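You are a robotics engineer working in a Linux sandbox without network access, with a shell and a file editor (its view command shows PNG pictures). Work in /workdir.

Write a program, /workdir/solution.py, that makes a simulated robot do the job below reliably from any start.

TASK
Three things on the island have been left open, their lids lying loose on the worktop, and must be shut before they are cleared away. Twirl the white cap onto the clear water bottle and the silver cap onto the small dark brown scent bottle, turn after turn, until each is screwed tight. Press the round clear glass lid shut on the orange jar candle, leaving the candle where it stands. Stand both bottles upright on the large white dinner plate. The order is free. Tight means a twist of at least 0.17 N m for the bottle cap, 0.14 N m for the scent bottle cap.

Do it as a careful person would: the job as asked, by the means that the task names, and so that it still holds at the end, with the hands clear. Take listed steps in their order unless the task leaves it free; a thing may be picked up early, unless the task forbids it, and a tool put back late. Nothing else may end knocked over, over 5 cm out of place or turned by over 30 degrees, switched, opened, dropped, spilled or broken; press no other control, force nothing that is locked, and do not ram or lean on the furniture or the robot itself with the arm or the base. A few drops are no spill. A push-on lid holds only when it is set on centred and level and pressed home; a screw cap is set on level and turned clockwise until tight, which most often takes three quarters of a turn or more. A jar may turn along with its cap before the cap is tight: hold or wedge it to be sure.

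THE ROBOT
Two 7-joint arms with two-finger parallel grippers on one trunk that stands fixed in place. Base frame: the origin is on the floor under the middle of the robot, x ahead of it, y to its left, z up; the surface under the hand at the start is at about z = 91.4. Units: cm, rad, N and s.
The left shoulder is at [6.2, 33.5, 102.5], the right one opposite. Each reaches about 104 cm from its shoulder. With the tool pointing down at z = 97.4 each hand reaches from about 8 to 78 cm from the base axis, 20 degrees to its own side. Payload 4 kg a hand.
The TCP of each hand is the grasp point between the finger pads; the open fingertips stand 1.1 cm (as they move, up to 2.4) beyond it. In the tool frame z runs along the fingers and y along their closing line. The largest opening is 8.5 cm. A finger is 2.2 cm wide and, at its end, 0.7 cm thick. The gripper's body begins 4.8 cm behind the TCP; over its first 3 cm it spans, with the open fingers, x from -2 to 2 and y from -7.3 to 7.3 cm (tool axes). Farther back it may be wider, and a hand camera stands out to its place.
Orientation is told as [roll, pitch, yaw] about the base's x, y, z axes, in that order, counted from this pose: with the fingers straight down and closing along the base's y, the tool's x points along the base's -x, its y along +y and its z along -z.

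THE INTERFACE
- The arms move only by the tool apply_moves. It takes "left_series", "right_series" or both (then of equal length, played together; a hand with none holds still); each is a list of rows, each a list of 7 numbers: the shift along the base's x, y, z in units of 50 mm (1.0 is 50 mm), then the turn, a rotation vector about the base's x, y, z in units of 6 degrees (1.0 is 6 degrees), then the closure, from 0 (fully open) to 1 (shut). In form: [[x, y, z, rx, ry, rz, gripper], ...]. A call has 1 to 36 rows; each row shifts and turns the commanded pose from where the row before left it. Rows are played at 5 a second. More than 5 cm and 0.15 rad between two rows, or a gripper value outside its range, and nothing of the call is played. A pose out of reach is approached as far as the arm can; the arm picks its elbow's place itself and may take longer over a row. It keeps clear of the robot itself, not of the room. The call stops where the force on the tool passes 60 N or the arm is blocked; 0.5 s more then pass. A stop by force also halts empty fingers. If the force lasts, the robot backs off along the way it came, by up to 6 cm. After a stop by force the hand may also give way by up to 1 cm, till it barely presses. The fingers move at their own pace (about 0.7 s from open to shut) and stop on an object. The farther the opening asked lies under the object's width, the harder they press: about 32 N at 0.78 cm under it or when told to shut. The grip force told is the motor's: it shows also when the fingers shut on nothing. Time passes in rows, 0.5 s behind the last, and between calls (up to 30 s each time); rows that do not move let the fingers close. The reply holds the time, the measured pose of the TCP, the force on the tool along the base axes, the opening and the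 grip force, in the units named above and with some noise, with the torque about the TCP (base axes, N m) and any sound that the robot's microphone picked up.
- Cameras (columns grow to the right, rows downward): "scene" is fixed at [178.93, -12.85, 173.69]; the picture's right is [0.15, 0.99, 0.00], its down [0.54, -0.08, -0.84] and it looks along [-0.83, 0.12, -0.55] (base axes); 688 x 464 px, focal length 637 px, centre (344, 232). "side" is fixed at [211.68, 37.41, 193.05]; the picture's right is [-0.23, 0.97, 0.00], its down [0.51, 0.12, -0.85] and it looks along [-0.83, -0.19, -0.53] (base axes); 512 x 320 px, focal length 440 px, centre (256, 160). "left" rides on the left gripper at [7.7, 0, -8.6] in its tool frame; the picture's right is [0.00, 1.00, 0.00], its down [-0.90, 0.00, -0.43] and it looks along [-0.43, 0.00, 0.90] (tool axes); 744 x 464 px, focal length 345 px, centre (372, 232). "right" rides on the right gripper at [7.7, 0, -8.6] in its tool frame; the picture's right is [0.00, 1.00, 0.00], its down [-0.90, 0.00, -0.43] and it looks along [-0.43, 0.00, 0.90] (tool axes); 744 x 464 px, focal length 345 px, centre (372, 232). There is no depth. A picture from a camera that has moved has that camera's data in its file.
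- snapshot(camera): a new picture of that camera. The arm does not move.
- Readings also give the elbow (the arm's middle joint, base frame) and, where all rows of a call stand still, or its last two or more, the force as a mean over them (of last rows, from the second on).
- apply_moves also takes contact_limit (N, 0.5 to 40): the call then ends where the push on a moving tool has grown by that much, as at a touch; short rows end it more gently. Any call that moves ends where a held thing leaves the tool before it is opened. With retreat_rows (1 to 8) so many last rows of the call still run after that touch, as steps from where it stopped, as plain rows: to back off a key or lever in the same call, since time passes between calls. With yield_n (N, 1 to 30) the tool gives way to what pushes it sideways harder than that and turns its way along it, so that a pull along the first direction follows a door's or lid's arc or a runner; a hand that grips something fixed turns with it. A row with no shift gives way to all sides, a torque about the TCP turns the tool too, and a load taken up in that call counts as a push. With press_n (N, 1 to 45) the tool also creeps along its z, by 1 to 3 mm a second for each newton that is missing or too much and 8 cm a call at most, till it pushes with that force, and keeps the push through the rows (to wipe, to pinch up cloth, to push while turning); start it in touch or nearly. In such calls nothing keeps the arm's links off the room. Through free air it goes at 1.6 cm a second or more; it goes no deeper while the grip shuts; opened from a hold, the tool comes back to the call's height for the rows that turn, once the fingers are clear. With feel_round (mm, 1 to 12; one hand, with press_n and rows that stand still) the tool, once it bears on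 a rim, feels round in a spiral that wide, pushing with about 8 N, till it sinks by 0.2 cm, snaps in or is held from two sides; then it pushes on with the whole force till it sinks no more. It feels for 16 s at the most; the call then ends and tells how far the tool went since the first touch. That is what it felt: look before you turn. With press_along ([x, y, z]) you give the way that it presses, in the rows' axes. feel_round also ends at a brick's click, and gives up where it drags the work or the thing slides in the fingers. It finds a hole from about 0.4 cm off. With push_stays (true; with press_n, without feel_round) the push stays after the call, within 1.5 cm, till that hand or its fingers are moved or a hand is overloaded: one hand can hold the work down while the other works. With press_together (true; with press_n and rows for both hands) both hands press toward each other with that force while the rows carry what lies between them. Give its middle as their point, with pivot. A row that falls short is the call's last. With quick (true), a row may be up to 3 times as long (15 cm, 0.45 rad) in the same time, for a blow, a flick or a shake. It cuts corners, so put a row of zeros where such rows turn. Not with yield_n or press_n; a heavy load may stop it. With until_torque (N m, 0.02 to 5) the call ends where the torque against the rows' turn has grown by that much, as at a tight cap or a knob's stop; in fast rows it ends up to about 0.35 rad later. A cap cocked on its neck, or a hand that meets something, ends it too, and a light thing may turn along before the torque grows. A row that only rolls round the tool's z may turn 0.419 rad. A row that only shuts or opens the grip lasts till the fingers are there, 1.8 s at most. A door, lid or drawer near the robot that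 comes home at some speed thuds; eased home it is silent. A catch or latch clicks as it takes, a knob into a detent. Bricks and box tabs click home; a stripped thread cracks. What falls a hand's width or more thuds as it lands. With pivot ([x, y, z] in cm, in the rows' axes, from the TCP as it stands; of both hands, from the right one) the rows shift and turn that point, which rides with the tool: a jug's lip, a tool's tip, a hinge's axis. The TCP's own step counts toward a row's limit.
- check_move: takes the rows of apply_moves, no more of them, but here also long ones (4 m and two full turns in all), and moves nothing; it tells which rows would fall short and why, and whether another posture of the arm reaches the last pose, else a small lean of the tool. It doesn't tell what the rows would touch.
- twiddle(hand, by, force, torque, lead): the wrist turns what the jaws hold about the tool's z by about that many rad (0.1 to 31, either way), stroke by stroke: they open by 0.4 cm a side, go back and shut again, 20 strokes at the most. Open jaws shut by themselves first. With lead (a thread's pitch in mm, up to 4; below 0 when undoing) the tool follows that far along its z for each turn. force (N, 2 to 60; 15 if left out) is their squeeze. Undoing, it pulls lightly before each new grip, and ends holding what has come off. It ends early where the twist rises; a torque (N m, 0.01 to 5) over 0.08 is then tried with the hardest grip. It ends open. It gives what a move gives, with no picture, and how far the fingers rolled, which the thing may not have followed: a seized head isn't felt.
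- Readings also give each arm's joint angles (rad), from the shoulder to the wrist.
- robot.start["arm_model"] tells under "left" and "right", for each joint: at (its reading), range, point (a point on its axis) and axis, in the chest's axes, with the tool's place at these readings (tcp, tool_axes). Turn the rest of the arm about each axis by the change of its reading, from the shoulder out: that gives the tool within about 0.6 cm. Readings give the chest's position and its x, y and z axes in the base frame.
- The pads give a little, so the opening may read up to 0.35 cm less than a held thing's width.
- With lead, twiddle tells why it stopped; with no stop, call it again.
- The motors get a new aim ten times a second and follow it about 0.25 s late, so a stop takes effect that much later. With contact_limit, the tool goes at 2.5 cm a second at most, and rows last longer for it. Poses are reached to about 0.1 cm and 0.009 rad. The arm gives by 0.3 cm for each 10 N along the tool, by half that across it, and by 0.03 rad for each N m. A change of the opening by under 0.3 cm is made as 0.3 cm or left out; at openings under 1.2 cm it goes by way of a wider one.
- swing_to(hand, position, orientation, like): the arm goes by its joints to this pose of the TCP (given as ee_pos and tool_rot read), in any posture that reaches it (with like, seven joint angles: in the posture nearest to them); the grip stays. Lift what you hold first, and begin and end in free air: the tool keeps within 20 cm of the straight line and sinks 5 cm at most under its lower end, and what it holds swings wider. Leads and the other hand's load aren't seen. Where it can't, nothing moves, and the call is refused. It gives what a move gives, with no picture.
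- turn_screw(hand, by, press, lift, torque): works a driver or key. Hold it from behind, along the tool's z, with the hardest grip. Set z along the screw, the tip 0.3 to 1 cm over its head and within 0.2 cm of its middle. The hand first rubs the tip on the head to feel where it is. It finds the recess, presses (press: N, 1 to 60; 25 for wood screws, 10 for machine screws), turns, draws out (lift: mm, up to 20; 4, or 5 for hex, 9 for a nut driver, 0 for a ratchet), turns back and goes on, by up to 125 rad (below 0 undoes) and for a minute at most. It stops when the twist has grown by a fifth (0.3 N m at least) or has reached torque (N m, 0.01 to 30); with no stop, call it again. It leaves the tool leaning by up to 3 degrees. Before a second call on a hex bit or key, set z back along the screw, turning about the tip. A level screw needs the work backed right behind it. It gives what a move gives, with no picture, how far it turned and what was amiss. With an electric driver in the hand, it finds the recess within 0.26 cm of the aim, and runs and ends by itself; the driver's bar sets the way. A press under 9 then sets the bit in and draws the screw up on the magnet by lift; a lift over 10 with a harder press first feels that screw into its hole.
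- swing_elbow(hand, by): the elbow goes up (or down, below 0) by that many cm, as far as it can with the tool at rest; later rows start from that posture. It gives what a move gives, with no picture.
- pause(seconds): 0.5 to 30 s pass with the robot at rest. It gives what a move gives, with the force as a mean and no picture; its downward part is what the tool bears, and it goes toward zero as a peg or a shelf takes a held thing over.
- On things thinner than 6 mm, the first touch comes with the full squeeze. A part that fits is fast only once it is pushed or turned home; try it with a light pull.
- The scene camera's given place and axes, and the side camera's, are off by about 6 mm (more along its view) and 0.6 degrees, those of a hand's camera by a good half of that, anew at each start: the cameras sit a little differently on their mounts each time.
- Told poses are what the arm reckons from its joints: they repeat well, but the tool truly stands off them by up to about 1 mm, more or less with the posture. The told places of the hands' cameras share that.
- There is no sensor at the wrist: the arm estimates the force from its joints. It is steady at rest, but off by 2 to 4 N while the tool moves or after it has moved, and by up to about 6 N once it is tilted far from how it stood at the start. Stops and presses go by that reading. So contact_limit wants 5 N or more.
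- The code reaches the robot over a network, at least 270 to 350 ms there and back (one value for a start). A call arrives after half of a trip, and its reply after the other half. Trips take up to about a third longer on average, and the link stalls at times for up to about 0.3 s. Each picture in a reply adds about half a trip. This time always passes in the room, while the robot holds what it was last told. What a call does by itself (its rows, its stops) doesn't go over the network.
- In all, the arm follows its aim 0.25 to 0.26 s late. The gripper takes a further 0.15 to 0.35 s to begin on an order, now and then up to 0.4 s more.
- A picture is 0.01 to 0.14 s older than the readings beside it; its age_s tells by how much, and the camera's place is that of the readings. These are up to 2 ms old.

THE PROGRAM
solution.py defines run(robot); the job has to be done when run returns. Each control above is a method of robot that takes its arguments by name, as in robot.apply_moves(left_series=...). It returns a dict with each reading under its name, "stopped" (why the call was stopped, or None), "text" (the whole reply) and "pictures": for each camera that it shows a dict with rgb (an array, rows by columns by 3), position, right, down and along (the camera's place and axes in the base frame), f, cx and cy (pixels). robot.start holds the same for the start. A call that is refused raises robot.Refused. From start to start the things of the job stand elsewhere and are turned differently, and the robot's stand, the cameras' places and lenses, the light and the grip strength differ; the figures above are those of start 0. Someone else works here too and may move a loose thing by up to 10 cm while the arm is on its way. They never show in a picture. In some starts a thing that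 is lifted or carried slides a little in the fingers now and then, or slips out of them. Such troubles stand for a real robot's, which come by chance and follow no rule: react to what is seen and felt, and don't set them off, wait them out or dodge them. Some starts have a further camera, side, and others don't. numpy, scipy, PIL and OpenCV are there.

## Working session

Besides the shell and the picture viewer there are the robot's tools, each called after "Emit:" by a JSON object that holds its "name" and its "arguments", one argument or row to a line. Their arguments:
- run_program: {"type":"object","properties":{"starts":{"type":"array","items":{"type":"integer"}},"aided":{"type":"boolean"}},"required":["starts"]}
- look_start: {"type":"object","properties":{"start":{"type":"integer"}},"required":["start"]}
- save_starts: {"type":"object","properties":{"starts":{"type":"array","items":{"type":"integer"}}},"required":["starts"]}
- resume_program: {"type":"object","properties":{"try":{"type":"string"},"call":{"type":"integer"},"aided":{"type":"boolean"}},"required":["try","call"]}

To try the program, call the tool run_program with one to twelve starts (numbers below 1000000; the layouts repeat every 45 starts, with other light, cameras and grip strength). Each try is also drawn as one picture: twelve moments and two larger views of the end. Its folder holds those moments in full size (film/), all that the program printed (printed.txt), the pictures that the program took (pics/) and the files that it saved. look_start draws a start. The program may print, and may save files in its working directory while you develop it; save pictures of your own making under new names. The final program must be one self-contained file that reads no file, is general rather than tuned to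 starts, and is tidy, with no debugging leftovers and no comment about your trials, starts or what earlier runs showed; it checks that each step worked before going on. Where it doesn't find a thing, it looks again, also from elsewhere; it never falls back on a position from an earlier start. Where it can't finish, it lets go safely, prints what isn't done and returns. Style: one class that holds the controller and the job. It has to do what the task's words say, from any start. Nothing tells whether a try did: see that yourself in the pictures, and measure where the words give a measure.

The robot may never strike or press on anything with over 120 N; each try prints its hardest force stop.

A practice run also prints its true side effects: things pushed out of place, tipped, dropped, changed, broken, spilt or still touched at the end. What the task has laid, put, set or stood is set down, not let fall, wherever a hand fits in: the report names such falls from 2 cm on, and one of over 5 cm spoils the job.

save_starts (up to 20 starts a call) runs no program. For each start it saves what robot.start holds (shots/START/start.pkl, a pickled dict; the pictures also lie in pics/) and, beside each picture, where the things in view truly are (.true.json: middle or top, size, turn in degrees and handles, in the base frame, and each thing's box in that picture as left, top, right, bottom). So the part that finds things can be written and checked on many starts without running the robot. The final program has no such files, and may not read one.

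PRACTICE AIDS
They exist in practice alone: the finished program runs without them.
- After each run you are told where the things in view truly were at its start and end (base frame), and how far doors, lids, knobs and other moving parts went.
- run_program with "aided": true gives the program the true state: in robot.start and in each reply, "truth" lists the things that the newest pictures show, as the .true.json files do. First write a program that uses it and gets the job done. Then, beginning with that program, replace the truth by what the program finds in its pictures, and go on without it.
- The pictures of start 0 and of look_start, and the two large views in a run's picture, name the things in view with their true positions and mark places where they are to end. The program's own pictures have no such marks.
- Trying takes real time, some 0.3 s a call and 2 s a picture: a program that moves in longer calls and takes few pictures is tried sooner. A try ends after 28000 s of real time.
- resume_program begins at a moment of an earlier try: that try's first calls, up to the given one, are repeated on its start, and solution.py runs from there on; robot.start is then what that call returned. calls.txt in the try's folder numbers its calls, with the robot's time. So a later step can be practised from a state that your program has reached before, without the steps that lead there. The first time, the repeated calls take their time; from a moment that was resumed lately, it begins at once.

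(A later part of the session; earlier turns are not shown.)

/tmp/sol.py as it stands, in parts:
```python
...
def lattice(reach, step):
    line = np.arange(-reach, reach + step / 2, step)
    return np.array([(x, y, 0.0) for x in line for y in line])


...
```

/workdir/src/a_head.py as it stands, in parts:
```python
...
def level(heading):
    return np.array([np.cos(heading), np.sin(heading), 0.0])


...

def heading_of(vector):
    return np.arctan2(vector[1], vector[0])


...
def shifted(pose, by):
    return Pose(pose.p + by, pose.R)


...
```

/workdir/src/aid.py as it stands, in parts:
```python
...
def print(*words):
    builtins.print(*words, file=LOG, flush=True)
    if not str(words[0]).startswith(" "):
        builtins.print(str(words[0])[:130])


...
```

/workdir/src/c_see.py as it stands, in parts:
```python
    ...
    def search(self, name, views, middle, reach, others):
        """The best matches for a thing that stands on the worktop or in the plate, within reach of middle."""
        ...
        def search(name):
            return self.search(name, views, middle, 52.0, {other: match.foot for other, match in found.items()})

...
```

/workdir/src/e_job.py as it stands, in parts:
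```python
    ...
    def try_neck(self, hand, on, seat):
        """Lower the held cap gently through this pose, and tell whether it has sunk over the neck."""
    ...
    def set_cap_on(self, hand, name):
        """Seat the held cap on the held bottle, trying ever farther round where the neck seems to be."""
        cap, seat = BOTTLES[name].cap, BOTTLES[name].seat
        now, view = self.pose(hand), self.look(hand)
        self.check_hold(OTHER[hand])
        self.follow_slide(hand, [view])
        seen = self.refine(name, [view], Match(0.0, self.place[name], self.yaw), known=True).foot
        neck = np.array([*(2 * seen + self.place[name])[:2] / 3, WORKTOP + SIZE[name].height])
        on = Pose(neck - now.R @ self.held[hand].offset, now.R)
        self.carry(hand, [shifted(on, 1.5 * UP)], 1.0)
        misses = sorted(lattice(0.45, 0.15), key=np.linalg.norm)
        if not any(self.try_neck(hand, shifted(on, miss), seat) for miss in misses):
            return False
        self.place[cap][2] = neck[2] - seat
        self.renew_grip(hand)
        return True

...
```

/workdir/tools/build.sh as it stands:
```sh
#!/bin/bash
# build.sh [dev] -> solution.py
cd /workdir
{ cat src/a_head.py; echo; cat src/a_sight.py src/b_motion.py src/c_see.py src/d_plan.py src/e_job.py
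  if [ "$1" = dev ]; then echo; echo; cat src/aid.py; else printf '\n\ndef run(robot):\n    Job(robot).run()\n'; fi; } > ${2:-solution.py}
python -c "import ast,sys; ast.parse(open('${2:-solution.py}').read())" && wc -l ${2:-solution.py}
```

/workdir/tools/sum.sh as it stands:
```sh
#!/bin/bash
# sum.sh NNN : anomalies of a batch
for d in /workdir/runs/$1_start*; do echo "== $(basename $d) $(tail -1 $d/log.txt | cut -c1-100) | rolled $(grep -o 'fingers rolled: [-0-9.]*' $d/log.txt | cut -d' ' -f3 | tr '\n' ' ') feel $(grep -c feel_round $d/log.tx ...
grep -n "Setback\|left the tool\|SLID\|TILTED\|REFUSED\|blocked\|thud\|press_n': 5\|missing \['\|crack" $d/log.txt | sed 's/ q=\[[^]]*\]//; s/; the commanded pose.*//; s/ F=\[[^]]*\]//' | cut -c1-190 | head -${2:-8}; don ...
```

```bash
cd /workdir; cat > dev/probes.py <<'E'
import glob,re,numpy as np
S={'w':[],'s':[]}; D={'w':[],'s':[]}
for log in sorted(glob.glob('runs/02[5-9]*/log.txt')+glob.glob('runs/03*/log.txt')):
    P=[]
    for l in open(log):
        m=re.search(r'try_neck/lower .* p=(\[.*?\]) w=([\d.]+) gf=(\d+)',l)
        if m: P.append(np.array(eval(m.group(1)))); w=float(m.group(2)); gf=int(m.group(3))
        m=re.search(r'/twirl .* p=(\[.*?\])',l)
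        if m and P:
            k='w' if w>2.9 else 's'; hit=P[-1]
            d=sorted(np.hypot(*(p-hit)[:2]).round(2) for p in P[:-1])
            S[k].append((len(P),log[5:-8],gf,np.hypot(*(P[0]-hit)[:2]).round(2),d[:4])); D[k]+=d; P=[]
for k in S:
    print(k,len(S[k]),sorted(x[0] for x in S[k]))
    for x in sorted(S[k],key=lambda x:-x[0])[:14]: print('   ',x)
    print('   first-probe distance', np.percentile([x[3] for x in S[k]],[50,75,90,100]))
E
python dev/probes.py | sed 's/np.float64(\([^)]*\))/\1/g'; grep -h "feel_round" runs/02[0-4]*/log.txt | sed 's/ q=\[[^]]*\]//' | cut -c1-330 | head -40
```

```text
w 48 [1, 1, 1, 1, 1, 1, 1, 1, 1, 1, 1, 1, 1, 1, 1, 1, 1, 1, 2, 2, 2, 3, 3, 3, 3, 3, 3, 3, 3, 3, 3, 4, 4, 5, 5, 5, 5, 5, 6, 8, 8, 8, 8, 11, 11, 11, 17, 68]
    (68, '029_start134', 34, 0.1, [0.08, 0.09, 0.09, 0.1])
    (17, '029_start125', 36, 0.39, [0.12, 0.14, 0.21, 0.26])
    (11, '025_start95', 23, 0.34, [0.15, 0.17, 0.21, 0.32])
    (11, '027_start105', 31, 0.25, [0.16, 0.18, 0.19, 0.25])
    (11, '029_start128', 30, 0.31, [0.2, 0.2, 0.23, 0.31])
    (8, '027_start107', 31, 0.19, [0.17, 0.19, 0.2, 0.22])
    (8, '027_start144', 40, 0.13, [0.09, 0.12, 0.13, 0.23])
    (8, '028_start115', 31, 0.16, [0.11, 0.16, 0.17, 0.23])
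    (8, '028_start117', 38, 0.18, [0.07, 0.09, 0.18, 0.2])
    (6, '025_start100', 29, 0.18, [0.13, 0.13, 0.18, 0.29])
    (5, '027_start103', 37, 0.23, [0.16, 0.23, 0.29, 0.29])
    (5, '028_start113', 22, 0.13, [0.13, 0.17, 0.19, 0.19])
    (5, '028_start114', 24, 0.16, [0.13, 0.16, 0.3, 0.35])
    (5, '028_start129', 21, 0.1, [0.1, 0.13, 0.21, 0.24])
   first-probe distance [0.125  0.1825 0.23   0.39  ]
s 48 [1, 1, 1, 1, 1, 1, 1, 1, 1, 1, 1, 1, 1, 1, 1, 1, 1, 1, 1, 1, 1, 1, 1, 1, 1, 1, 1, 1, 1, 1, 2, 2, 2, 2, 2, 2, 3, 4, 4, 4, 4, 5, 8, 8, 8, 8, 12, 19]
    (19, '025_start91', 26, 0.31, [0.18, 0.2, 0.23, 0.24])
    (12, '025_start96', 24, 0.4, [0.15, 0.17, 0.23, 0.25])
    (8, '025_start98', 23, 0.21, [0.13, 0.19, 0.21, 0.31])
    (8, '027_start107', 29, 0.33, [0.12, 0.27, 0.33, 0.34])
    (8, '029_start127', 38, 0.15, [0.14, 0.15, 0.19, 0.31])
    (8, '029_start132', 20, 0.18, [0.16, 0.18, 0.2, 0.33])
    (5, '025_start92', 25, 0.2, [0.2, 0.25, 0.29, 0.3])
    (4, '025_start97', 35, 0.2, [0.2, 0.22, 0.37])
    (4, '025_start99', 32, 0.09, [0.09, 0.12, 0.17])
    (4, '027_start102', 35, 0.13, [0.13, 0.13, 0.31])
    (4, '028_start120', 29, 0.19, [0.19, 0.21, 0.39])
    (3, '029_start131', 28, 0.09, [0.09, 0.17])
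    (2, '025_start89', 38, 0.21, [0.21])
    (2, '027_start101', 26, 0.17, [0.17])
   first-probe distance [0.     0.1525 0.21   0.4   ]
  #55 t=136 cap_bottle/set_cap_on r {'press_n': 8, 'feel_round': 4} p=[48.22, -21.06, 111.54] w=3.13 gf=39 F=[0.1, 1.8, 8.3] the right tool went since the first touch: [-0.04, 0.01, 0.0] (104s)
  #110 t=281 cap_bottle/set_cap_on l {'press_n': 8, 'feel_round': 4} p=[36.64, -6.05, 105.36] w=2.69 gf=36 F=[1.7, 1.3, 0.8] the left tool went since the first touch: [0.11, 0.12, -1.05]; stopped in row 3 (left hand): it sank and bears again, or is held from two sides; the commanded pose is now the measured one (15s)
  #139 t=383 cap_bottle/set_cap_on l {'press_n': 8, 'feel_round': 4} p=[53.05, -0.99, 105.46] w=2.68 gf=30 F=[1.3, 0.1, 0.8] the left tool went since the first touch: [-0.18, 0.0, -1.02]; stopped in row 3 (left hand): it sank and bears again, or is held from two sides; the commanded pose is now the measured one (14s)
  #34 t=110 cap_bottle/set_cap_on r {'press_n': 8, 'feel_round': 4} p=[36.22, -0.92, 111.51] w=3.12 gf=34 F=[1.9, -0.7, 9.2] the right tool went since the first touch: [-0.06, 0.04, -0.01] (131s)
  #46 t=140 cap_bottle/set_cap_on r {'press_n': 8, 'feel_round': 4} p=[48.48, -25.85, 111.68] w=3.15 gf=28 F=[-0.6, 3.8, 0.1] the right tool went since the first touch: [-0.29, -0.14, -0.64]; stopped in row 3 (right hand): it sank and bears again, or is held from two sides; the commanded pose is now the measured one (30s)
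  #33 t=100 cap_bottle/set_cap_on r {'press_n': 8, 'feel_round': 4} p=[42.41, 4.0, 111.28] w=3.07 gf=28 F=[-1.2, 1.2, 0.9] the right tool went since the first touch: [-0.12, -0.32, -0.6]; stopped in row 3 (right hand): it sank and bears again, or is held from two sides; the commanded pose is now the measured one (44s)
  #124 t=368 cap_bottle/set_cap_on l {'press_n': 8, 'feel_round': 4} p=[52.7, 14.12, 105.04] w=2.64 gf=28 F=[-1.7, 1.7, 2.3] the left tool went since the first touch: [-0.23, -0.04, -1.03]; stopped in row 3 (left hand): it sank and bears again, or is held from two sides; the commanded pose is now the measured one (17s)
  #34 t=99 cap_bottle/set_cap_on r {'press_n': 8, 'feel_round': 4} p=[44.03, -3.1, 111.73] w=3.15 gf=25 F=[-1.7, -1.1, 0.6] the right tool went since the first touch: [0.01, 0.27, -0.61]; stopped in row 3 (right hand): it sank and bears again, or is held from two sides; the commanded pose is now the measured one (43s)
  #50 t=132 cap_bottle/set_cap_on r {'press_n': 8, 'feel_round': 4} p=[54.34, -18.72, 111.97] w=3.12 gf=20 F=[1.2, -0.1, 9.4] the right tool went since the first touch: [-0.07, -0.04, -0.01] (107s)
  #58 t=147 cap_bottle/set_cap_on r {'press_n': 8, 'feel_round': 4} p=[54.59, -18.39, 111.37] w=3.12 gf=20 F=[0.5, -0.1, 1.6] the right tool went since the first touch: [0.13, 0.12, -0.64]; stopped in row 3 (right hand): it sank and bears again, or is held from two sides; the commanded pose is now the measured one (26s)
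  #111 t=318 cap_bottle/set_cap_on l {'press_n': 8, 'feel_round': 4} p=[54.32, 1.78, 105.33] w=2.68 gf=20 F=[-1.1, 0.7, 6.9] the left tool went since the first touch: [0.03, 0.02, -0.1] (68s)
  #68 t=173 cap_bottle/set_cap_on r {'press_n': 8, 'feel_round': 4} p=[53.19, -18.34, 111.73] w=3.17 gf=28 F=[0.1, -0.2, -0.2] the right tool went since the first touch: [-0.03, -0.4, -0.61]; stopped in row 3 (right hand): it sank and bears again, or is held from two sides; the commanded pose is now the measured one (68s)
  #137 t=377 cap_bottle/set_cap_on l {'press_n': 8, 'feel_round': 4} p=[40.69, -12.12, 105.3] w=2.69 gf=28 F=[-0.9, 1.6, 0.9] the left tool went since the first touch: [-0.18, -0.04, -1.05]; stopped in row 3 (left hand): it sank and bears again, or is held from two sides; the commanded pose is now the measured one (13s)
  #119 t=304 cap_bottle/set_cap_on l {'press_n': 8, 'feel_round': 4} p=[58.4, 19.01, 105.38] w=2.69 gf=38 F=[-0.1, 1.3, -0.2] the left tool went since the first touch: [-0.14, -0.11, -1.01]; stopped in row 3 (left hand): it sank and bears again, or is held from two sides; the commanded pose is now the measured one (12s)
  #116 t=326 cap_bottle/set_cap_on r {'press_n': 8, 'feel_round': 4} p=[37.89, -22.74, 111.65] w=3.11 gf=18 F=[-0.7, -1.6, 1.2] the right tool went since the first touch: [0.0, 0.48, -0.64]; stopped in row 3 (right hand): it sank and bears again, or is held from two sides; the commanded pose is now the measured one (39s)
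  #126 t=417 cap_bottle/set_cap_on r {'press_n': 8, 'feel_round': 4} p=[37.89, -22.7, 111.44] w=3.11 gf=20 F=[-1.6, -2.0, 1.4] the right tool went since the first touch: [-0.07, 0.31, -0.61]; stopped in row 3 (right hand): it sank and bears again, or is held from two sides; the commanded pose is now the measured one (27s)
  #165 t=534 cap_bottle/set_cap_on l {'press_n': 8, 'feel_round': 4} p=[36.04, 6.72, 105.33] w=2.63 gf=18 F=[-1.6, -0.5, 1.4] the left tool went since the first touch: [-0.03, 0.1, -0.98]; stopped in row 3 (left hand): it sank and bears again, or is held from two sides; the commanded pose is now the measured one (10s)
  #54 t=229 cap_bottle/set_cap_on r {'press_n': 8, 'feel_round': 4} p=[48.76, -25.31, 111.73] w=3.15 gf=30 F=[-2.7, 2.3, -0.3] the right tool went since the first touch: [0.0, 0.28, -0.66]; stopped in row 3 (right hand): it sank and bears again, or is held from two sides; the commanded pose is now the measured one (19s)
  #33 t=105 cap_bottle/set_cap_on r {'press_n': 8, 'feel_round': 4} p=[52.1, -28.05, 112.26] w=3.12 gf=25 F=[1.5, -2.3, 6.5] the right tool went since the first touch: [-0.06, 0.05, 0.02] (57s)
  #40 t=132 cap_bottle/set_cap_on r {'press_n': 8, 'feel_round': 4} p=[52.07, -28.43, 112.26] w=3.12 gf=24 F=[-1.0, 0.4, 7.6] the right tool went since the first touch: [0.01, -0.1, -0.03] (41s)
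  #47 t=150 cap_bottle/set_cap_on r {'press_n': 8, 'feel_round': 4} p=[51.93, -28.63, 111.66] w=3.12 gf=25 F=[-0.1, -0.1, -1.6] the right tool went since the first touch: [-0.25, -0.29, -0.59]; stopped in row 3 (right hand): it sank and bears again, or is held from two sides; the commanded pose is now the measured one (23s)
  #58 t=252 cap_bottle/set_cap_on r {'press_n': 8, 'feel_round': 4} p=[52.07, -28.37, 112.35] w=3.17 gf=27 F=[0.5, 1.0, 7.3] the right tool went since the first touch: [-0.03, -0.05, -0.01] (45s)
  #113 t=279 set_cap_on/try_neck l {'press_n': 8, 'feel_round': 4} p=[45.98, -2.63, 105.33] w=2.67 gf=28 F=[-0.4, 0.0, 0.3] the left tool went since the first touch: [0.21, -0.17, -1.04]; stopped in row 3 (left hand): it sank and bears again, or is held from two sides; the commanded pose is now the measured one (14s)
  #50 t=138 set_cap_on/try_neck r {'press_n': 8, 'feel_round': 4} p=[35.46, -13.45, 112.22] w=3.16 gf=33 F=[-1.1, 1.3, 5.0] the right tool went since the first touch: [-0.01, -0.08, -0.02] (55s)
  #62 t=159 set_cap_on/try_neck r {'press_n': 8, 'feel_round': 4} p=[36.44, -25.56, 112.32] w=3.13 gf=22 F=[0.9, -1.6, 6.7] the right tool went since the first touch: [-0.07, 0.04, -0.03] (63s)
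  #90 t=217 set_cap_on/try_neck r {'press_n': 8, 'feel_round': 4} p=[36.61, -25.56, 112.3] w=3.13 gf=22 F=[0.6, 0.5, 7.3] the right tool went since the first touch: [0.06, -0.02, -0.01] (69s)
  #116 t=274 set_cap_on/try_neck r {'press_n': 8, 'feel_round': 4} p=[36.5, -25.64, 112.27] w=3.13 gf=22 F=[0.4, 0.1, 7.1] the right tool went since the first touch: [0.02, -0.09, -0.01] (63s)
  #54 t=130 set_cap_on/try_neck r {'press_n': 8, 'feel_round': 4} p=[41.02, -10.57, 111.52] w=3.14 gf=36 F=[0.6, 1.2, 1.6] the right tool went since the first touch: [-0.01, 0.1, -0.62]; stopped in row 3 (right hand): it sank and bears again, or is held from two sides; the commanded pose is now the measured one (14s)
```

```bash
cd /workdir; python - <<'E'
def sub(f,a,b):
    s=open(f).read(); assert s.count(a)==1,(f,a,s.count(a)); open(f,'w').write(s.replace(a,b))
sub('src/e_job.py','''        misses = sorted(lattice(0.45, 0.15), key=np.linalg.norm)
        if not any(self.try_neck(hand, shifted(on, miss), seat) for miss in misses):
''','''        if not any(self.try_neck(hand, shifted(on, miss), seat) for miss in spiral(0.48, 48)):
''')
sub('src/a_head.py','''def heading_of(vector):''','''def spiral(radius, count):
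    """Points spread evenly over a level disc, from its middle outward."""
    return [radius * np.sqrt(k / count) * level(2.4 * k) for k in range(count)]


def heading_of(vector):''')
E
tools/build.sh dev
```

```text
1472 solution.py
```

Emit:
{"name": "run_program", "arguments": {
  "starts": [136,137,138,139,140,141,142,143,145,146,147,148],
  "aided": true
}}

```text
start 136: the program ran to its end; ended at 431 s after 161 calls; force stops 0; side effects: none; picture: runs/030_start136/film.png
truly, at the start (base frame, cm): room scent bottle middle [28.1, 23.3, 97.6], turned 45.0 degrees; jar candle middle [44.6, 6.9, 97.1], turned 172.0 degrees; dinner plate middle [67.0, 17.5, 92.6], turned -4.0 degrees; water bottle middle [38.6, -21.1, 100.5], turned 159.0 degrees; scent bottle cap middle [24.6, 15.0, 92.2], turned -90.0 degrees; bottle cap middle [24.6, -25.0, 92.0], turned -90.0 degrees
truly, at the end (base frame, cm): room scent bottle middle [63.2, 18.0, 98.2], turned 168.0 degrees; jar candle middle [44.6, 6.9, 97.1], turned 172.0 degrees; dinner plate middle [67.0, 17.5, 92.6], turned -4.0 degrees; water bottle middle [71.1, 15.2, 101.2], turned -175.0 degrees; bottle cap middle [71.1, 15.2, 110.0], turned 142.0 degrees; scent bottle cap middle [63.2, 18.0, 103.9], turned -168.0 degrees; candle lid middle [44.6, 6.9, 102.8], turned -21.0 degrees
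truly, parts that move: spray head slides from 0 (shut) to 70 (open) mm: -0 at the start, -0 to -0 on the way, -0 at the end; spray button slides from 0 (shut) to 3 (open) mm: -0 at the start, -0 to -0 on the way, -0 at the end
The job is done.

start 137: the program ran to its end; ended at 418 s after 167 calls; force stops 0; side effects: none; picture: runs/030_start137/film.png
truly, at the start (base frame, cm): room scent bottle middle [48.3, 20.2, 97.6], turned -73.0 degrees; jar candle middle [58.9, -20.8, 97.1], turned -75.0 degrees; dinner plate middle [74.8, 3.9, 92.6], turned -166.0 degrees; water bottle middle [44.6, -24.2, 100.5], turned 163.0 degrees; bottle cap middle [32.2, -25.0, 92.0], turned -90.0 degrees; scent bottle cap middle [32.2, 15.0, 92.2], turned -90.0 degrees
truly, at the end (base frame, cm): room scent bottle middle [71.0, 4.5, 98.2], turned -58.0 degrees; jar candle middle [58.9, -20.8, 97.1], turned -75.0 degrees; dinner plate middle [74.8, 3.9, 92.6], turned -166.0 degrees; water bottle middle [77.9, 1.6, 101.2], turned -137.0 degrees; bottle cap middle [77.9, 1.6, 110.0], turned -145.0 degrees; candle lid middle [58.9, -20.8, 102.8], turned -83.0 degrees; scent bottle cap middle [71.0, 4.5, 103.9], turned 56.0 degrees
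truly, parts that move: spray button slides from 0 (shut) to 3 (open) mm: -0 at the start, -0 to -0 on the way, -0 at the end; spray head slides from 0 (shut) to 70 (open) mm: -0 at the start, -0 to -0 on the way, -0 at the end; right base unit door turns from 0 (shut) to 108 (open) degrees: 0 at the start, 0 to 0 on the way, 0 at the end
The job is done.

start 138: the program ran to its end; ended at 454 s after 185 calls; force stops 0; side effects: none; picture: runs/030_start138/film.png
truly, at the start (base frame, cm): room scent bottle middle [67.0, -6.4, 97.6], turned 4.0 degrees; jar candle middle [57.8, -25.8, 97.1], turned 136.0 degrees; dinner plate middle [71.1, 28.8, 92.6], turned -154.0 degrees; water bottle middle [45.0, -18.1, 100.5], turned -88.0 degrees; scent bottle cap middle [39.5, 15.0, 92.2], turned -90.0 degrees; bottle cap middle [39.5, -25.0, 92.0], turned -90.0 degrees
truly, at the end (base frame, cm): room scent bottle middle [67.2, 28.3, 98.2], turned 27.0 degrees; jar candle middle [57.8, -25.8, 97.1], turned 136.0 degrees; dinner plate middle [71.1, 28.8, 92.6], turned -154.0 degrees; water bottle middle [75.3, 27.4, 101.2], turned -53.0 degrees; candle lid middle [57.8, -25.8, 102.8], turned -74.0 degrees
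truly, parts that move: spray button slides from 0 (shut) to 3 (open) mm: -0 at the start, -0 to -0 on the way, -0 at the end; spray head slides from 0 (shut) to 70 (open) mm: -0 at the start, -0 to -0 on the way, -0 at the end
The job is done.

start 139: the program ran to its end; ended at 392 s after 161 calls; force stops 0; side effects: none; picture: runs/030_start139/film.png
truly, at the start (base frame, cm): room scent bottle middle [40.5, 11.1, 97.6], turned -109.0 degrees; jar candle middle [94.7, -14.0, 97.1], turned -10.0 degrees; dinner plate middle [79.0, 12.9, 92.6], turned -110.0 degrees; water bottle middle [45.1, -8.6, 100.5], turned -107.0 degrees; bottle cap middle [48.1, -20.0, 92.0], turned -90.0 degrees; scent bottle cap middle [48.1, 20.0, 92.2], turned -90.0 degrees
truly, at the end (base frame, cm): room scent bottle middle [75.4, 12.9, 98.2], turned -146.0 degrees; jar candle middle [94.7, -14.0, 97.1], turned -10.0 degrees; dinner plate middle [79.0, 12.9, 92.6], turned -110.0 degrees; water bottle middle [83.4, 10.5, 101.2], turned -25.0 degrees; bottle cap middle [83.4, 10.5, 110.0], turned 116.0 degrees; scent bottle cap middle [75.4, 12.9, 103.9], turned -76.0 degrees; candle lid middle [94.7, -14.0, 102.8], turned -91.0 degrees; paper towel middle [93.7, -35.7, 107.1], its own corners [[100.0, -35.9, 93.9], [86.5, -33.8, 93.3], [95.5, -44.1, 116.3], [99.8, -35.8, 121.4]], 20% lying open
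truly, parts that move: spray head slides from 0 (shut) to 70 (open) mm: -0 at the start, -0 to -0 on the way, -0 at the end; tap spout turns from 0 (shut) to 90 (open) degrees: -31.3 at the start, -31.3 to -31.3 on the way, -31.3 at the end; spray button slides from 0 (shut) to 3 (open) mm: -0 at the start, -0 to -0 on the way, -0 at the end
The job is done.

start 140: the program ran to its end; ended at 416 s after 178 calls; force stops 0; side effects: none; picture: runs/030_start140/film.png
truly, at the start (base frame, cm): room scent bottle middle [40.0, 5.9, 97.6], turned -139.0 degrees; jar candle middle [78.3, -4.9, 97.1], turned 128.0 degrees; dinner plate middle [68.1, 31.9, 92.6], turned 83.0 degrees; water bottle middle [52.1, -9.6, 100.5], turned 48.0 degrees; scent bottle cap middle [47.0, 12.9, 92.2], turned -90.0 degrees; bottle cap middle [47.0, -27.1, 92.0], turned -90.0 degrees
truly, at the end (base frame, cm): room scent bottle middle [64.1, 31.3, 98.2], turned -133.0 degrees; jar candle middle [78.3, -4.9, 97.1], turned 128.0 degrees; dinner plate middle [68.1, 31.9, 92.6], turned 83.0 degrees; water bottle middle [72.3, 30.7, 101.2], turned 60.0 degrees; candle lid middle [78.3, -4.9, 102.7], turned -79.0 degrees
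truly, parts that move: spray button slides from 0 (shut) to 3 (open) mm: -0 at the start, -0 to -0 on the way, -0 at the end; spray head slides from 0 (shut) to 70 (open) mm: -0 at the start, -0 to -0 on the way, -0 at the end
The job is done.

start 141: the program ran to its end; ended at 439 s after 182 calls; force stops 0; side effects: none; picture: runs/030_start141/film.png
truly, at the start (base frame, cm): room scent bottle middle [54.9, 20.1, 97.6], turned -124.0 degrees; jar candle middle [64.9, -22.3, 97.1], turned 163.0 degrees; dinner plate middle [96.4, 23.6, 92.6], turned 173.0 degrees; water bottle middle [49.5, -10.1, 100.5], turned 29.0 degrees; scent bottle cap middle [47.2, 15.0, 92.2], turned -90.0 degrees; bottle cap middle [47.2, -25.0, 92.0], turned -90.0 degrees
truly, at the end (base frame, cm): room scent bottle middle [92.6, 23.3, 98.2], turned 176.0 degrees; jar candle middle [64.9, -22.3, 97.1], turned 163.0 degrees; dinner plate middle [96.4, 23.6, 92.6], turned 173.0 degrees; water bottle middle [100.7, 22.0, 101.2], turned 63.0 degrees; candle lid middle [64.9, -22.3, 102.7], turned -103.0 degrees
truly, parts that move: spray button slides from 0 (shut) to 3 (open) mm: -0 at the start, -0 to -0 on the way, -0 at the end; spray head slides from 0 (shut) to 70 (open) mm: -0 at the start, -0 to -0 on the way, -0 at the end
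The job is done.

start 142: the program ran to its end; ended at 455 s after 190 calls; force stops 0; side effects: none; picture: runs/030_start142/film.png
truly, at the start (base frame, cm): room scent bottle middle [39.3, 25.7, 97.6], turned -119.0 degrees; jar candle middle [61.3, -8.5, 97.1], turned 39.0 degrees; dinner plate middle [72.0, 22.0, 92.6], turned 149.0 degrees; water bottle middle [52.3, -31.8, 100.5], turned -103.0 degrees; scent bottle cap middle [34.3, 15.0, 92.2], turned -90.0 degrees; bottle cap middle [34.3, -25.0, 92.0], turned -90.0 degrees
truly, at the end (base frame, cm): room scent bottle middle [68.1, 21.7, 98.2], turned 112.0 degrees; jar candle middle [61.3, -8.5, 97.1], turned 39.0 degrees; dinner plate middle [72.0, 22.0, 92.6], turned 149.0 degrees; water bottle middle [76.1, 19.8, 101.2], turned -17.0 degrees; candle lid middle [61.3, -8.5, 102.8], turned -103.0 degrees; bottle cap middle [76.1, 19.8, 110.0], turned -6.0 degrees; scent bottle cap middle [68.1, 21.7, 103.9], turned 85.0 degrees
truly, parts that move: spray head slides from 0 (shut) to 70 (open) mm: -0 at the start, -0 to -0 on the way, -0 at the end; spray button slides from 0 (shut) to 3 (open) mm: -0 at the start, -0 to -0 on the way, -0 at the end; tap spout turns from 0 (shut) to 90 (open) degrees: -31.3 at the start, -31.3 to -31.3 on the way, -31.3 at the end; left base unit door turns from 0 (shut) to 108 (open) degrees: 0 at the start, 0 to 0 on the way, 0 at the end
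The job is done.

start 143: the program ran to its end; ended at 588 s after 228 calls; force stops 0; side effects: none; picture: runs/030_start143/film.png
truly, at the start (base frame, cm): room scent bottle middle [38.9, -13.0, 97.6], turned -70.0 degrees; jar candle middle [54.5, -6.8, 97.1], turned 171.0 degrees; dinner plate middle [84.9, 24.2, 92.6], turned -87.0 degrees; water bottle middle [56.8, -38.4, 100.5], turned -10.0 degrees; scent bottle cap middle [36.8, 10.0, 92.2], turned -90.0 degrees; bottle cap middle [36.8, -30.0, 92.0], turned -90.0 degrees
truly, at the end (base frame, cm): room scent bottle middle [88.1, 22.9, 98.2], turned 81.0 degrees; jar candle middle [54.5, -6.8, 97.1], turned 171.0 degrees; dinner plate middle [84.9, 24.2, 92.6], turned -87.0 degrees; water bottle middle [80.4, 24.1, 101.2], turned 76.0 degrees; candle lid middle [54.5, -6.8, 102.7], turned -35.0 degrees; bottle cap middle [80.4, 24.1, 110.0], turned -161.0 degrees
truly, parts that move: spray button slides from 0 (shut) to 3 (open) mm: -0 at the start, -0 to -0 on the way, -0 at the end; spray head slides from 0 (shut) to 70 (open) mm: -0 at the start, -0 to -0 on the way, -0 at the end
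Setback: the right hand did not arrive: stopped in row 6 (right hand): the held thing left the tool; the commanded pose is now the
The job is done.

start 145: the program ran to its end; ended at 492 s after 205 calls; force stops 0; side effects: none; picture: runs/030_start145/film.png
truly, at the start (base frame, cm): room scent bottle middle [47.1, 23.7, 97.6], turned 174.0 degrees; jar candle middle [101.6, -3.0, 97.1], turned 87.0 degrees; dinner plate middle [96.1, 19.8, 92.6], turned -88.0 degrees; water bottle middle [75.2, 9.4, 100.5], turned 99.0 degrees; bottle cap middle [55.7, -20.0, 92.0], turned -90.0 degrees; scent bottle cap middle [55.7, 20.0, 92.2], turned -90.0 degrees
truly, at the end (base frame, cm): room scent bottle middle [92.2, 19.7, 98.2], turned -97.0 degrees; jar candle middle [101.6, -3.0, 97.1], turned 87.0 degrees; dinner plate middle [96.1, 19.8, 92.6], turned -88.0 degrees; water bottle middle [100.1, 18.0, 101.2], turned 78.0 degrees; paper towel middle [93.7, -35.7, 107.1], its own corners [[100.0, -35.9, 93.9], [86.5, -33.8, 93.3], [95.5, -44.1, 116.3], [99.8, -35.8, 121.4]], 20% lying open; candle lid middle [101.6, -3.0, 102.7], turned -82.0 degrees
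truly, parts that move: spray button slides from 0 (shut) to 3 (open) mm: -0 at the start, -0 to -0 on the way, -0 at the end; spray head slides from 0 (shut) to 70 (open) mm: -0 at the start, -0 to -0 on the way, -0 at the end; tap spout turns from 0 (shut) to 90 (open) degrees: -31.3 at the start, -31.3 to -31.3 on the way, -31.3 at the end
The job is done.

start 146: the program ran to its end; ended at 487 s after 199 calls; force stops 0; side effects: none; picture: runs/030_start146/film.png
truly, at the start (base frame, cm): room scent bottle middle [53.7, -3.9, 97.6], turned -156.0 degrees; jar candle middle [47.8, -16.8, 97.1], turned 86.0 degrees; dinner plate middle [87.7, 2.6, 92.6], turned 91.0 degrees; water bottle middle [64.2, -35.2, 100.5], turned 107.0 degrees; scent bottle cap middle [39.3, 10.0, 92.2], turned -90.0 degrees; bottle cap middle [39.3, -30.0, 92.0], turned -90.0 degrees
truly, at the end (base frame, cm): room scent bottle middle [90.3, 0.6, 98.2], turned -35.0 degrees; jar candle middle [47.8, -16.8, 97.1], turned 86.0 degrees; dinner plate middle [87.7, 2.6, 92.6], turned 91.0 degrees; water bottle middle [83.5, 3.4, 101.2], turned -175.0 degrees; bottle cap middle [83.5, 3.4, 110.0], turned 70.0 degrees; candle lid middle [47.8, -16.8, 102.8], turned -27.0 degrees; scent bottle cap middle [90.3, 0.6, 103.9], turned 53.0 degrees
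truly, parts that move: spray button slides from 0 (shut) to 3 (open) mm: -0 at the start, -0 to -0 on the way, -0 at the end; spray head slides from 0 (shut) to 70 (open) mm: -0 at the start, -0 to -0 on the way, -0 at the end
The job is done.

start 147: the program ran to its end; ended at 642 s after 271 calls; force stops 0; side effects: none; picture: runs/030_start147/film.png
truly, at the start (base frame, cm): room scent bottle middle [44.5, -4.8, 97.6], turned -159.0 degrees; jar candle middle [62.6, -2.9, 97.1], turned 174.0 degrees; dinner plate middle [69.1, 30.8, 92.6], turned -81.0 degrees; water bottle middle [38.0, -29.9, 100.5], turned 139.0 degrees; scent bottle cap middle [40.3, 20.0, 92.2], turned -90.0 degrees; bottle cap middle [40.3, -20.0, 92.0], turned -90.0 degrees
truly, at the end (base frame, cm): room scent bottle middle [72.0, 29.3, 98.2], turned 44.0 degrees; jar candle middle [62.6, -2.9, 97.1], turned 174.0 degrees; dinner plate middle [69.1, 30.8, 92.6], turned -81.0 degrees; water bottle middle [64.5, 30.7, 101.2], turned -175.0 degrees; candle lid middle [62.6, -2.9, 102.7], turned -82.0 degrees
truly, parts that move: spray head slides from 0 (shut) to 70 (open) mm: -0 at the start, -0 to -0 on the way, -0 at the end; spray button slides from 0 (shut) to 3 (open) mm: -0 at the start, -0 to -0 on the way, -0 at the end
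Setback: the right hand did not arrive: stopped in row 7 (right hand): the held thing left the tool; the commanded pose is now the
The job is done.

start 148: the program ran to its end; ended at 504 s after 208 calls; force stops 0; side effects: none; picture: runs/030_start148/film.png
truly, at the start (base frame, cm): room scent bottle middle [57.6, -5.6, 97.6], turned -178.0 degrees; jar candle middle [79.0, -26.3, 97.1], turned 96.0 degrees; dinner plate middle [99.6, 12.8, 92.6], turned 9.0 degrees; water bottle middle [58.1, -15.5, 100.5], turned -47.0 degrees; scent bottle cap middle [60.1, 0.0, 92.2], turned -90.0 degrees
truly, at the end (base frame, cm): room scent bottle middle [95.9, 12.9, 98.2], turned 167.0 degrees; jar candle middle [79.0, -26.3, 97.1], turned 96.0 degrees; dinner plate middle [99.6, 12.8, 92.6], turned 9.0 degrees; water bottle middle [103.5, 10.7, 101.2], turned -77.0 degrees; candle lid middle [79.0, -26.3, 102.7], turned -80.0 degrees
truly, parts that move: spray head slides from 0 (shut) to 70 (open) mm: -0 at the start, -0 to -0 on the way, -0 at the end; spray button slides from 0 (shut) to 3 (open) mm: -0 at the start, -0 to -0 on the way, -0 at the end
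Setback: the left hand did not arrive: stopped in row 11 (left hand): the held thing left the tool; the commanded pose is now the 
The job is done.
```

```bash
cd /workdir; tools/sum.sh 030 12; grep -l "leant\|was blocked" runs/030*/log.txt; grep -c "keep_elbow_up" runs/030*/log.txt | grep -v ":0"; grep -c try_neck/lower runs/030*/log.txt | cut -d: -f2 | tr '\n' ' '; for s in 143 147 148; do echo "#### $s"; sed 's/ q=\[[^]]*\]//' runs/030_start$s/log.txt | grep -n -B6 -A22 "^Setback" | grep -v "fly\|found [dj]" | cut -c1-170; done
```

```text
== 030_start136 The job is done. | rolled 4.643 4.363  feel 0 surveys 2
== 030_start137 The job is done. | rolled 4.381 4.346  feel 0 surveys 2
== 030_start138 The job is done. | rolled 4.485 4.538  feel 0 surveys 2
== 030_start139 The job is done. | rolled 4.538 4.346  feel 0 surveys 2
== 030_start140 The job is done. | rolled 4.538 4.346  feel 0 surveys 2
== 030_start141 The job is done. | rolled 4.538 4.712  feel 0 surveys 2
== 030_start142 The job is done. | rolled 4.538 4.363  feel 0 surveys 2
86:   REFUSED swing_to swing_to was refused: it found no way there; nothing moved
== 030_start143 The job is done. | rolled 4.712 4.363  feel 0 surveys 3
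147:  #162 t=438 set_lid_on/carry r  p=[69.79, -30.32, 97.99] w=0.00 gf=23 stopped in row 6 (right hand): the held thing left the tool
148:Setback: the right hand did not arrive: stopped in row 6 (right hand): the held thing left the tool
== 030_start145 The job is done. | rolled 4.538 4.346  feel 0 surveys 2
== 030_start146 The job is done. | rolled 4.712 4.381  feel 0 surveys 2
== 030_start147 The job is done. | rolled 4.712 4.538  feel 0 surveys 3
193:  #206 t=500 set_lid_on/carry r  p=[70.07, -20.9, 98.77] w=0.00 gf=17 stopped in row 7 (right hand): the held thing left the tool
194:Setback: the right hand did not arrive: stopped in row 7 (right hand): the held thing left the tool
== 030_start148 The job is done. | rolled 4.538 4.538  feel 0 surveys 3
80:   SLID scent bottle 2.57
81:   SLID scent bottle 2.57
113:  #120 t=319 deliver/carry l  p=[65.12, -3.44, 103.71] w=3.46 gf=0 stopped in row 11 (left hand): the held thing left the tool
114:Setback: the left hand did not arrive: stopped in row 11 (left hand): the held thing left the tool
4 6 8 9 10 6 16 4 2 12 33 7 #### 143
142-   saw glass lid [74.6, -30.2, 91.4] s=1.15 err=[-0.45, -0.2, 0.0]
143-  #158 t=429 set_lid_on/scoop_lid r  p=[66.95, -30.48, 94.93] w=3.24 gf=0 F=[-0.9, -1.9, 2.9]  (2s)
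144-  #159 t=430 scoop_lid/settle r  p=[66.92, -30.55, 94.79] w=3.24 gf=0 F=[0.5, -2.1, 2.5]  (1s)
145-  #160 t=434 set_lid_on/scoop_lid r  p=[70.12, -30.34, 95.9] w=3.24 gf=0 F=[-0.2, -2.0, 1.7]  (6s)
146-  #161 t=436 scoop_lid/set_jaws r  p=[70.11, -30.34, 95.97] w=0.88 gf=29 F=[0.7, -1.4, 1.3]  (2s)
147-  #162 t=438 set_lid_on/carry r  p=[69.79, -30.32, 97.99] w=0.00 gf=23 F=[0.2, -3.1, 0.9] stopped in row 6 (right hand): the held thing left the tool; the commanded p
148:Setback: the right hand did not arrive: stopped in row 6 (right hand): the held thing left the tool; the commanded pose is now the measured one.
149-  #163 t=439 _run_code/clear_hands r  p=[66.85, -30.49, 98.5] w=0.00 gf=23 F=[1.1, -2.5, 3.5]  (2s)
150-  #164 t=441 clear_hands/rise r  p=[66.8, -30.45, 124.42] w=0.00 gf=24 F=[2.7, -2.5, 1.6]  (3s)
156-  #172 t=468 survey/set_jaws r  p=[41.98, -18.02, 133.98] w=8.52 gf=0 F=[-0.2, -0.8, -0.2]  (3s)
158-   mounts {'left': [0.08, 0.37, 0.41, -0.19, -0.34, 0.04], 'right': [0.22, -0.28, -0.55, -0.29, 0.09, -0.31], 'scene': [-0.07, 0.17, -0.21, -0.37, -0.01, -0.36]}
161-   found scent bottle [88.2, 22.9, 92.0] s=1.06 err=[0.05, 0.0, 0.0] yaw err -6
162-   found water bottle [80.4, 24.0, 92.0] s=1.30 err=[0.05, -0.1, 0.0]
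163-   found glass lid [77.8, -29.9, 91.4] s=1.00 err=[0.05, -0.0, 0.0]
164-   missing [] 10s
166-   saw jar candle [54.6, -6.8, 91.4] s=1.40 err=[0.05, 0.05, 0.0]
168-   saw glass lid [77.7, -29.9, 91.4] s=1.32 err=[-0.05, -0.0, 0.0]
#### 147
188-   saw glass lid [74.9, -20.0, 91.4] s=1.17 err=[-0.1, 0.05, 0.0]
189-  #202 t=491 set_lid_on/scoop_lid r  p=[67.47, -21.44, 94.99] w=3.16 gf=0 F=[0.9, -2.0, -0.5]  (2s)
190-  #203 t=492 scoop_lid/settle r  p=[67.43, -21.31, 94.8] w=3.16 gf=0 F=[1.5, -2.2, -0.5]  (1s)
191-  #204 t=496 set_lid_on/scoop_lid r  p=[70.52, -20.76, 95.91] w=3.16 gf=0 F=[0.3, -1.7, -2.3]  (6s)
192-  #205 t=498 scoop_lid/set_jaws r  p=[70.53, -20.79, 95.87] w=1.04 gf=22 F=[0.5, -1.6, -2.2]  (3s)
193-  #206 t=500 set_lid_on/carry r  p=[70.07, -20.9, 98.77] w=0.00 gf=17 F=[0.3, -1.6, -1.9] stopped in row 7 (right hand): the held thing left the tool; the commanded p
194:Setback: the right hand did not arrive: stopped in row 7 (right hand): the held thing left the tool; the commanded pose is now the measured one.
195-  #207 t=502 _run_code/clear_hands r  p=[67.12, -21.47, 98.99] w=0.00 gf=17 F=[1.9, -0.5, -1.9]  (2s)
196-  #208 t=504 clear_hands/rise r  p=[67.13, -21.5, 124.35] w=0.00 gf=18 F=[0.0, -1.9, -2.8]  (4s)
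202-  #216 t=530 survey/set_jaws r  p=[41.99, -17.97, 133.95] w=8.52 gf=0 F=[1.7, -2.5, -0.6]  (2s)
204-   mounts {'left': [-0.46, -0.05, -0.26, 0.03, -0.38, 0.03], 'right': [-0.02, 0.1, -0.06, 0.29, -0.23, -0.08], 'scene': [0.07, -0.34, -0.29, 0.29, -0.0, -0.16]}
207-   found scent bottle [72.0, 29.3, 92.0] s=1.15 err=[-0.05, 0.0, 0.0] yaw err -2
208-   found water bottle [64.5, 30.6, 92.0] s=1.13 err=[0.0, -0.05, 0.0]
209-   found glass lid [77.0, -19.6, 91.4] s=1.26 err=[0.0, 0.0, 0.0]
210-   missing [] 10s
213-   saw jar candle [62.6, -2.9, 91.4] s=1.42 err=[-0.05, 0.05, 0.0]
215-   saw glass lid [77.0, -19.5, 91.4] s=1.30 err=[-0.05, 0.1, 0.0]
#### 148
108-  #115 t=279 shut_on/set_jaws r  p=[54.53, -8.97, 105.34] w=2.64 gf=34 F=[2.2, -0.5, -1.0]  (3s)
109-  #116 t=309 cap_bottle/twirl r {'by': 12.0, 'torque': 0.29000000000000004, 'lead': 3.0} p=[54.47, -9.05, 105.09] w=4.09 gf=0 F=[0.9, 0.7, 1.0] fingers rolled: 4.538;
110-  #117 t=310 shut_a_bottle/cap_bottle r  p=[54.45, -9.05, 109.1] w=4.09 gf=0 F=[0.7, 1.0, -0.3]  (4s)
113-  #120 t=319 deliver/carry l  p=[65.12, -3.44, 103.71] w=3.46 gf=0 F=[-0.5, 0.1, -0.9] stopped in row 11 (left hand): the held thing left the tool; the commanded pose
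114:Setback: the left hand did not arrive: stopped in row 11 (left hand): the held thing left the tool; the commanded pose is now the measured one.
115-  #121 t=321 let_go/set_jaws l  p=[65.1, -3.46, 103.7] w=7.49 gf=0 F=[0.4, -0.3, -1.1]  (8s)
116-  #122 t=323 put_down/let_go l  p=[58.17, 0.54, 105.14] w=7.49 gf=0 F=[1.5, 0.1, -0.9]  (8s)
117-  #123 t=325 clear_hands/rise l  p=[58.18, 0.54, 124.46] w=7.42 gf=0 F=[1.4, 0.7, -1.0]  (5s)
119-  #125 t=333 survey/set_jaws l  p=[42.03, 17.97, 133.98] w=8.51 gf=0 F=[3.0, -0.6, 0.1]  (5s)
123-  #131 t=346 survey/set_jaws r  p=[42.03, -17.98, 133.99] w=8.51 gf=0 F=[-0.3, 1.8, 0.1]  (6s)
125-   mounts {'left': [0.3, -0.21, -0.38, -0.07, 0.01, 0.06], 'right': [-0.21, 0.05, 0.14, 0.05, -0.22, 0.13], 'scene': [-0.32, -0.03, 0.14, -0.71, 0.02, -0.08]}
128-   found scent bottle [62.2, -6.3, 91.4] s=1.37 err=[0.1, -0.05, 0.0] yaw err -1
129-   found water bottle [103.6, 10.6, 92.0] s=1.38 err=[0.05, -0.1, 0.0]
130-   found glass lid [70.2, -40.1, 91.4] s=0.92 err=[0.2, -0.1, 0.0]
131-   missing [] 9s
134-  #137 t=370 take/set_jaws l  p=[55.72, -1.54, 124.31] w=7.42 gf=0 F=[-0.3, 1.6, -1.1]  (5s)
135-  #140 t=374 move/take l  p=[55.69, -1.47, 98.42] w=7.42 gf=0 F=[0.1, 0.5, -0.6]  (8s)
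136-   saw scent bottle [62.2, -6.4, 91.4] s=1.12 err=[0.1, -0.15, 0.0] yaw err 1
```

```bash
cd /workdir; cat dev/faults.py; cat tools/resume.sh; cat dev/resume.py
```

```text
class Faulty(Logged):
    """Falsifies the program's own belief, to exercise its reactions."""
    budget = 2
    undo = True

    def displace(self, name):
        for _ in range(200):
            p = self.place[name] + self.rng.uniform(2.5, 10) * level(self.rng.uniform(0, 6.3))
            if self.area.find_simplex(p[:2]) >= 0 and all(apart(p, q) > SIZE[name].radius + SIZE[m].radius + 1.5 for m, q in self.place.items() if m != name):
                print("FAULT", name, self.place[name].round(1), "believed at", p.round(1))
                self.place[name] = p
                self.budget -= 1
                return

    def next_step(self):
        if self.budget and self.rng.random() < 0.45:
            names = [n for n in self.place if self.place[n][2] < WORKTOP + 0.3 and not (n == PLATE and any(map(self.on_plate, BOTTLES)))]
            if all(n in self.shut for n in BOTTLES):
                names = [n for n in names if n == LID]
            if names:
                self.displace(names[self.rng.integers(len(names))])
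        super().next_step()

    def scoop_lid(self, hand, heading, roll):
        scoop = super().scoop_lid(hand, heading, roll)
        if self.lid_fault:
            self.lid_fault = False
            self.displace(CANDLE)
        return scoop

    def twirl(self, hand, name):
        global LEAST_TWIRL
        LEAST_TWIRL, self.undo = (9.0 if self.undo == name else 2.5), (None if self.undo == name else self.undo)
        if LEAST_TWIRL > 5: print("FAULT undo", name)
        return super().twirl(hand, name)


def run(robot):
    pickle.dump({c: dict(p, rgb=cv2.imencode(".png", p["rgb"])[1]) for c, p in robot.start["pictures"].items()}, open("start_pics.pkl", "wb"))
    pickle.dump({k: v for k, v in robot.start.items() if k != "pictures"}, open("start_state.pkl", "wb"))
    j = Faulty(robot)
    j.rng = np.random.default_rng(int(robot.start["pictures"]["scene"]["rgb"].sum()))
    j.undo = [WATER, SCENT, None, None][j.rng.integers(4)]
    j.lid_fault = j.rng.random() < 0.3
    j.run()
#!/bin/bash
# resume.sh run call
cd /workdir; tools/build.sh dev; echo "RESUME = ('/workdir/runs/$1', $2)" >> solution.py; cat dev/resume.py >> solution.py


def run(robot):
    import glob
    base, number = RESUME
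    first = pickle.load(open(base + "/start_state.pkl", "rb"))
    files = sorted(glob.glob(base + "/s_*.pkl"))
    D = [pickle.load(open(f, "rb")) for f in files]
    after = next(d for f, d in zip(files, D) if int(f.split("/")[-1][2:5]) >= number)
    robot.start["arm_model"] = first["arm_model"]
    j = Logged(robot)
    j.state = dict(j.state)
    j.count, j.mount, j.shut, j.place, j.yaw = number, after["mount"], after["shut"], after["place"], after["yaw"]
    j.held = {h: l and Load(*l) for h, l in after["held"].items()}
    places = next(d["place"] for d in D if d["place"])
    j.area = Delaunay([p[:2] for p in (*places.values(), first["left_ee_pos"], first["right_ee_pos"])])
    j.closure = {h: float(np.clip(1 - (j.opening(h) - (1.0 if j.held[h] else 0)) / FULL_OPENING, 0, 1)) for h in OTHER}
    j.run()
```

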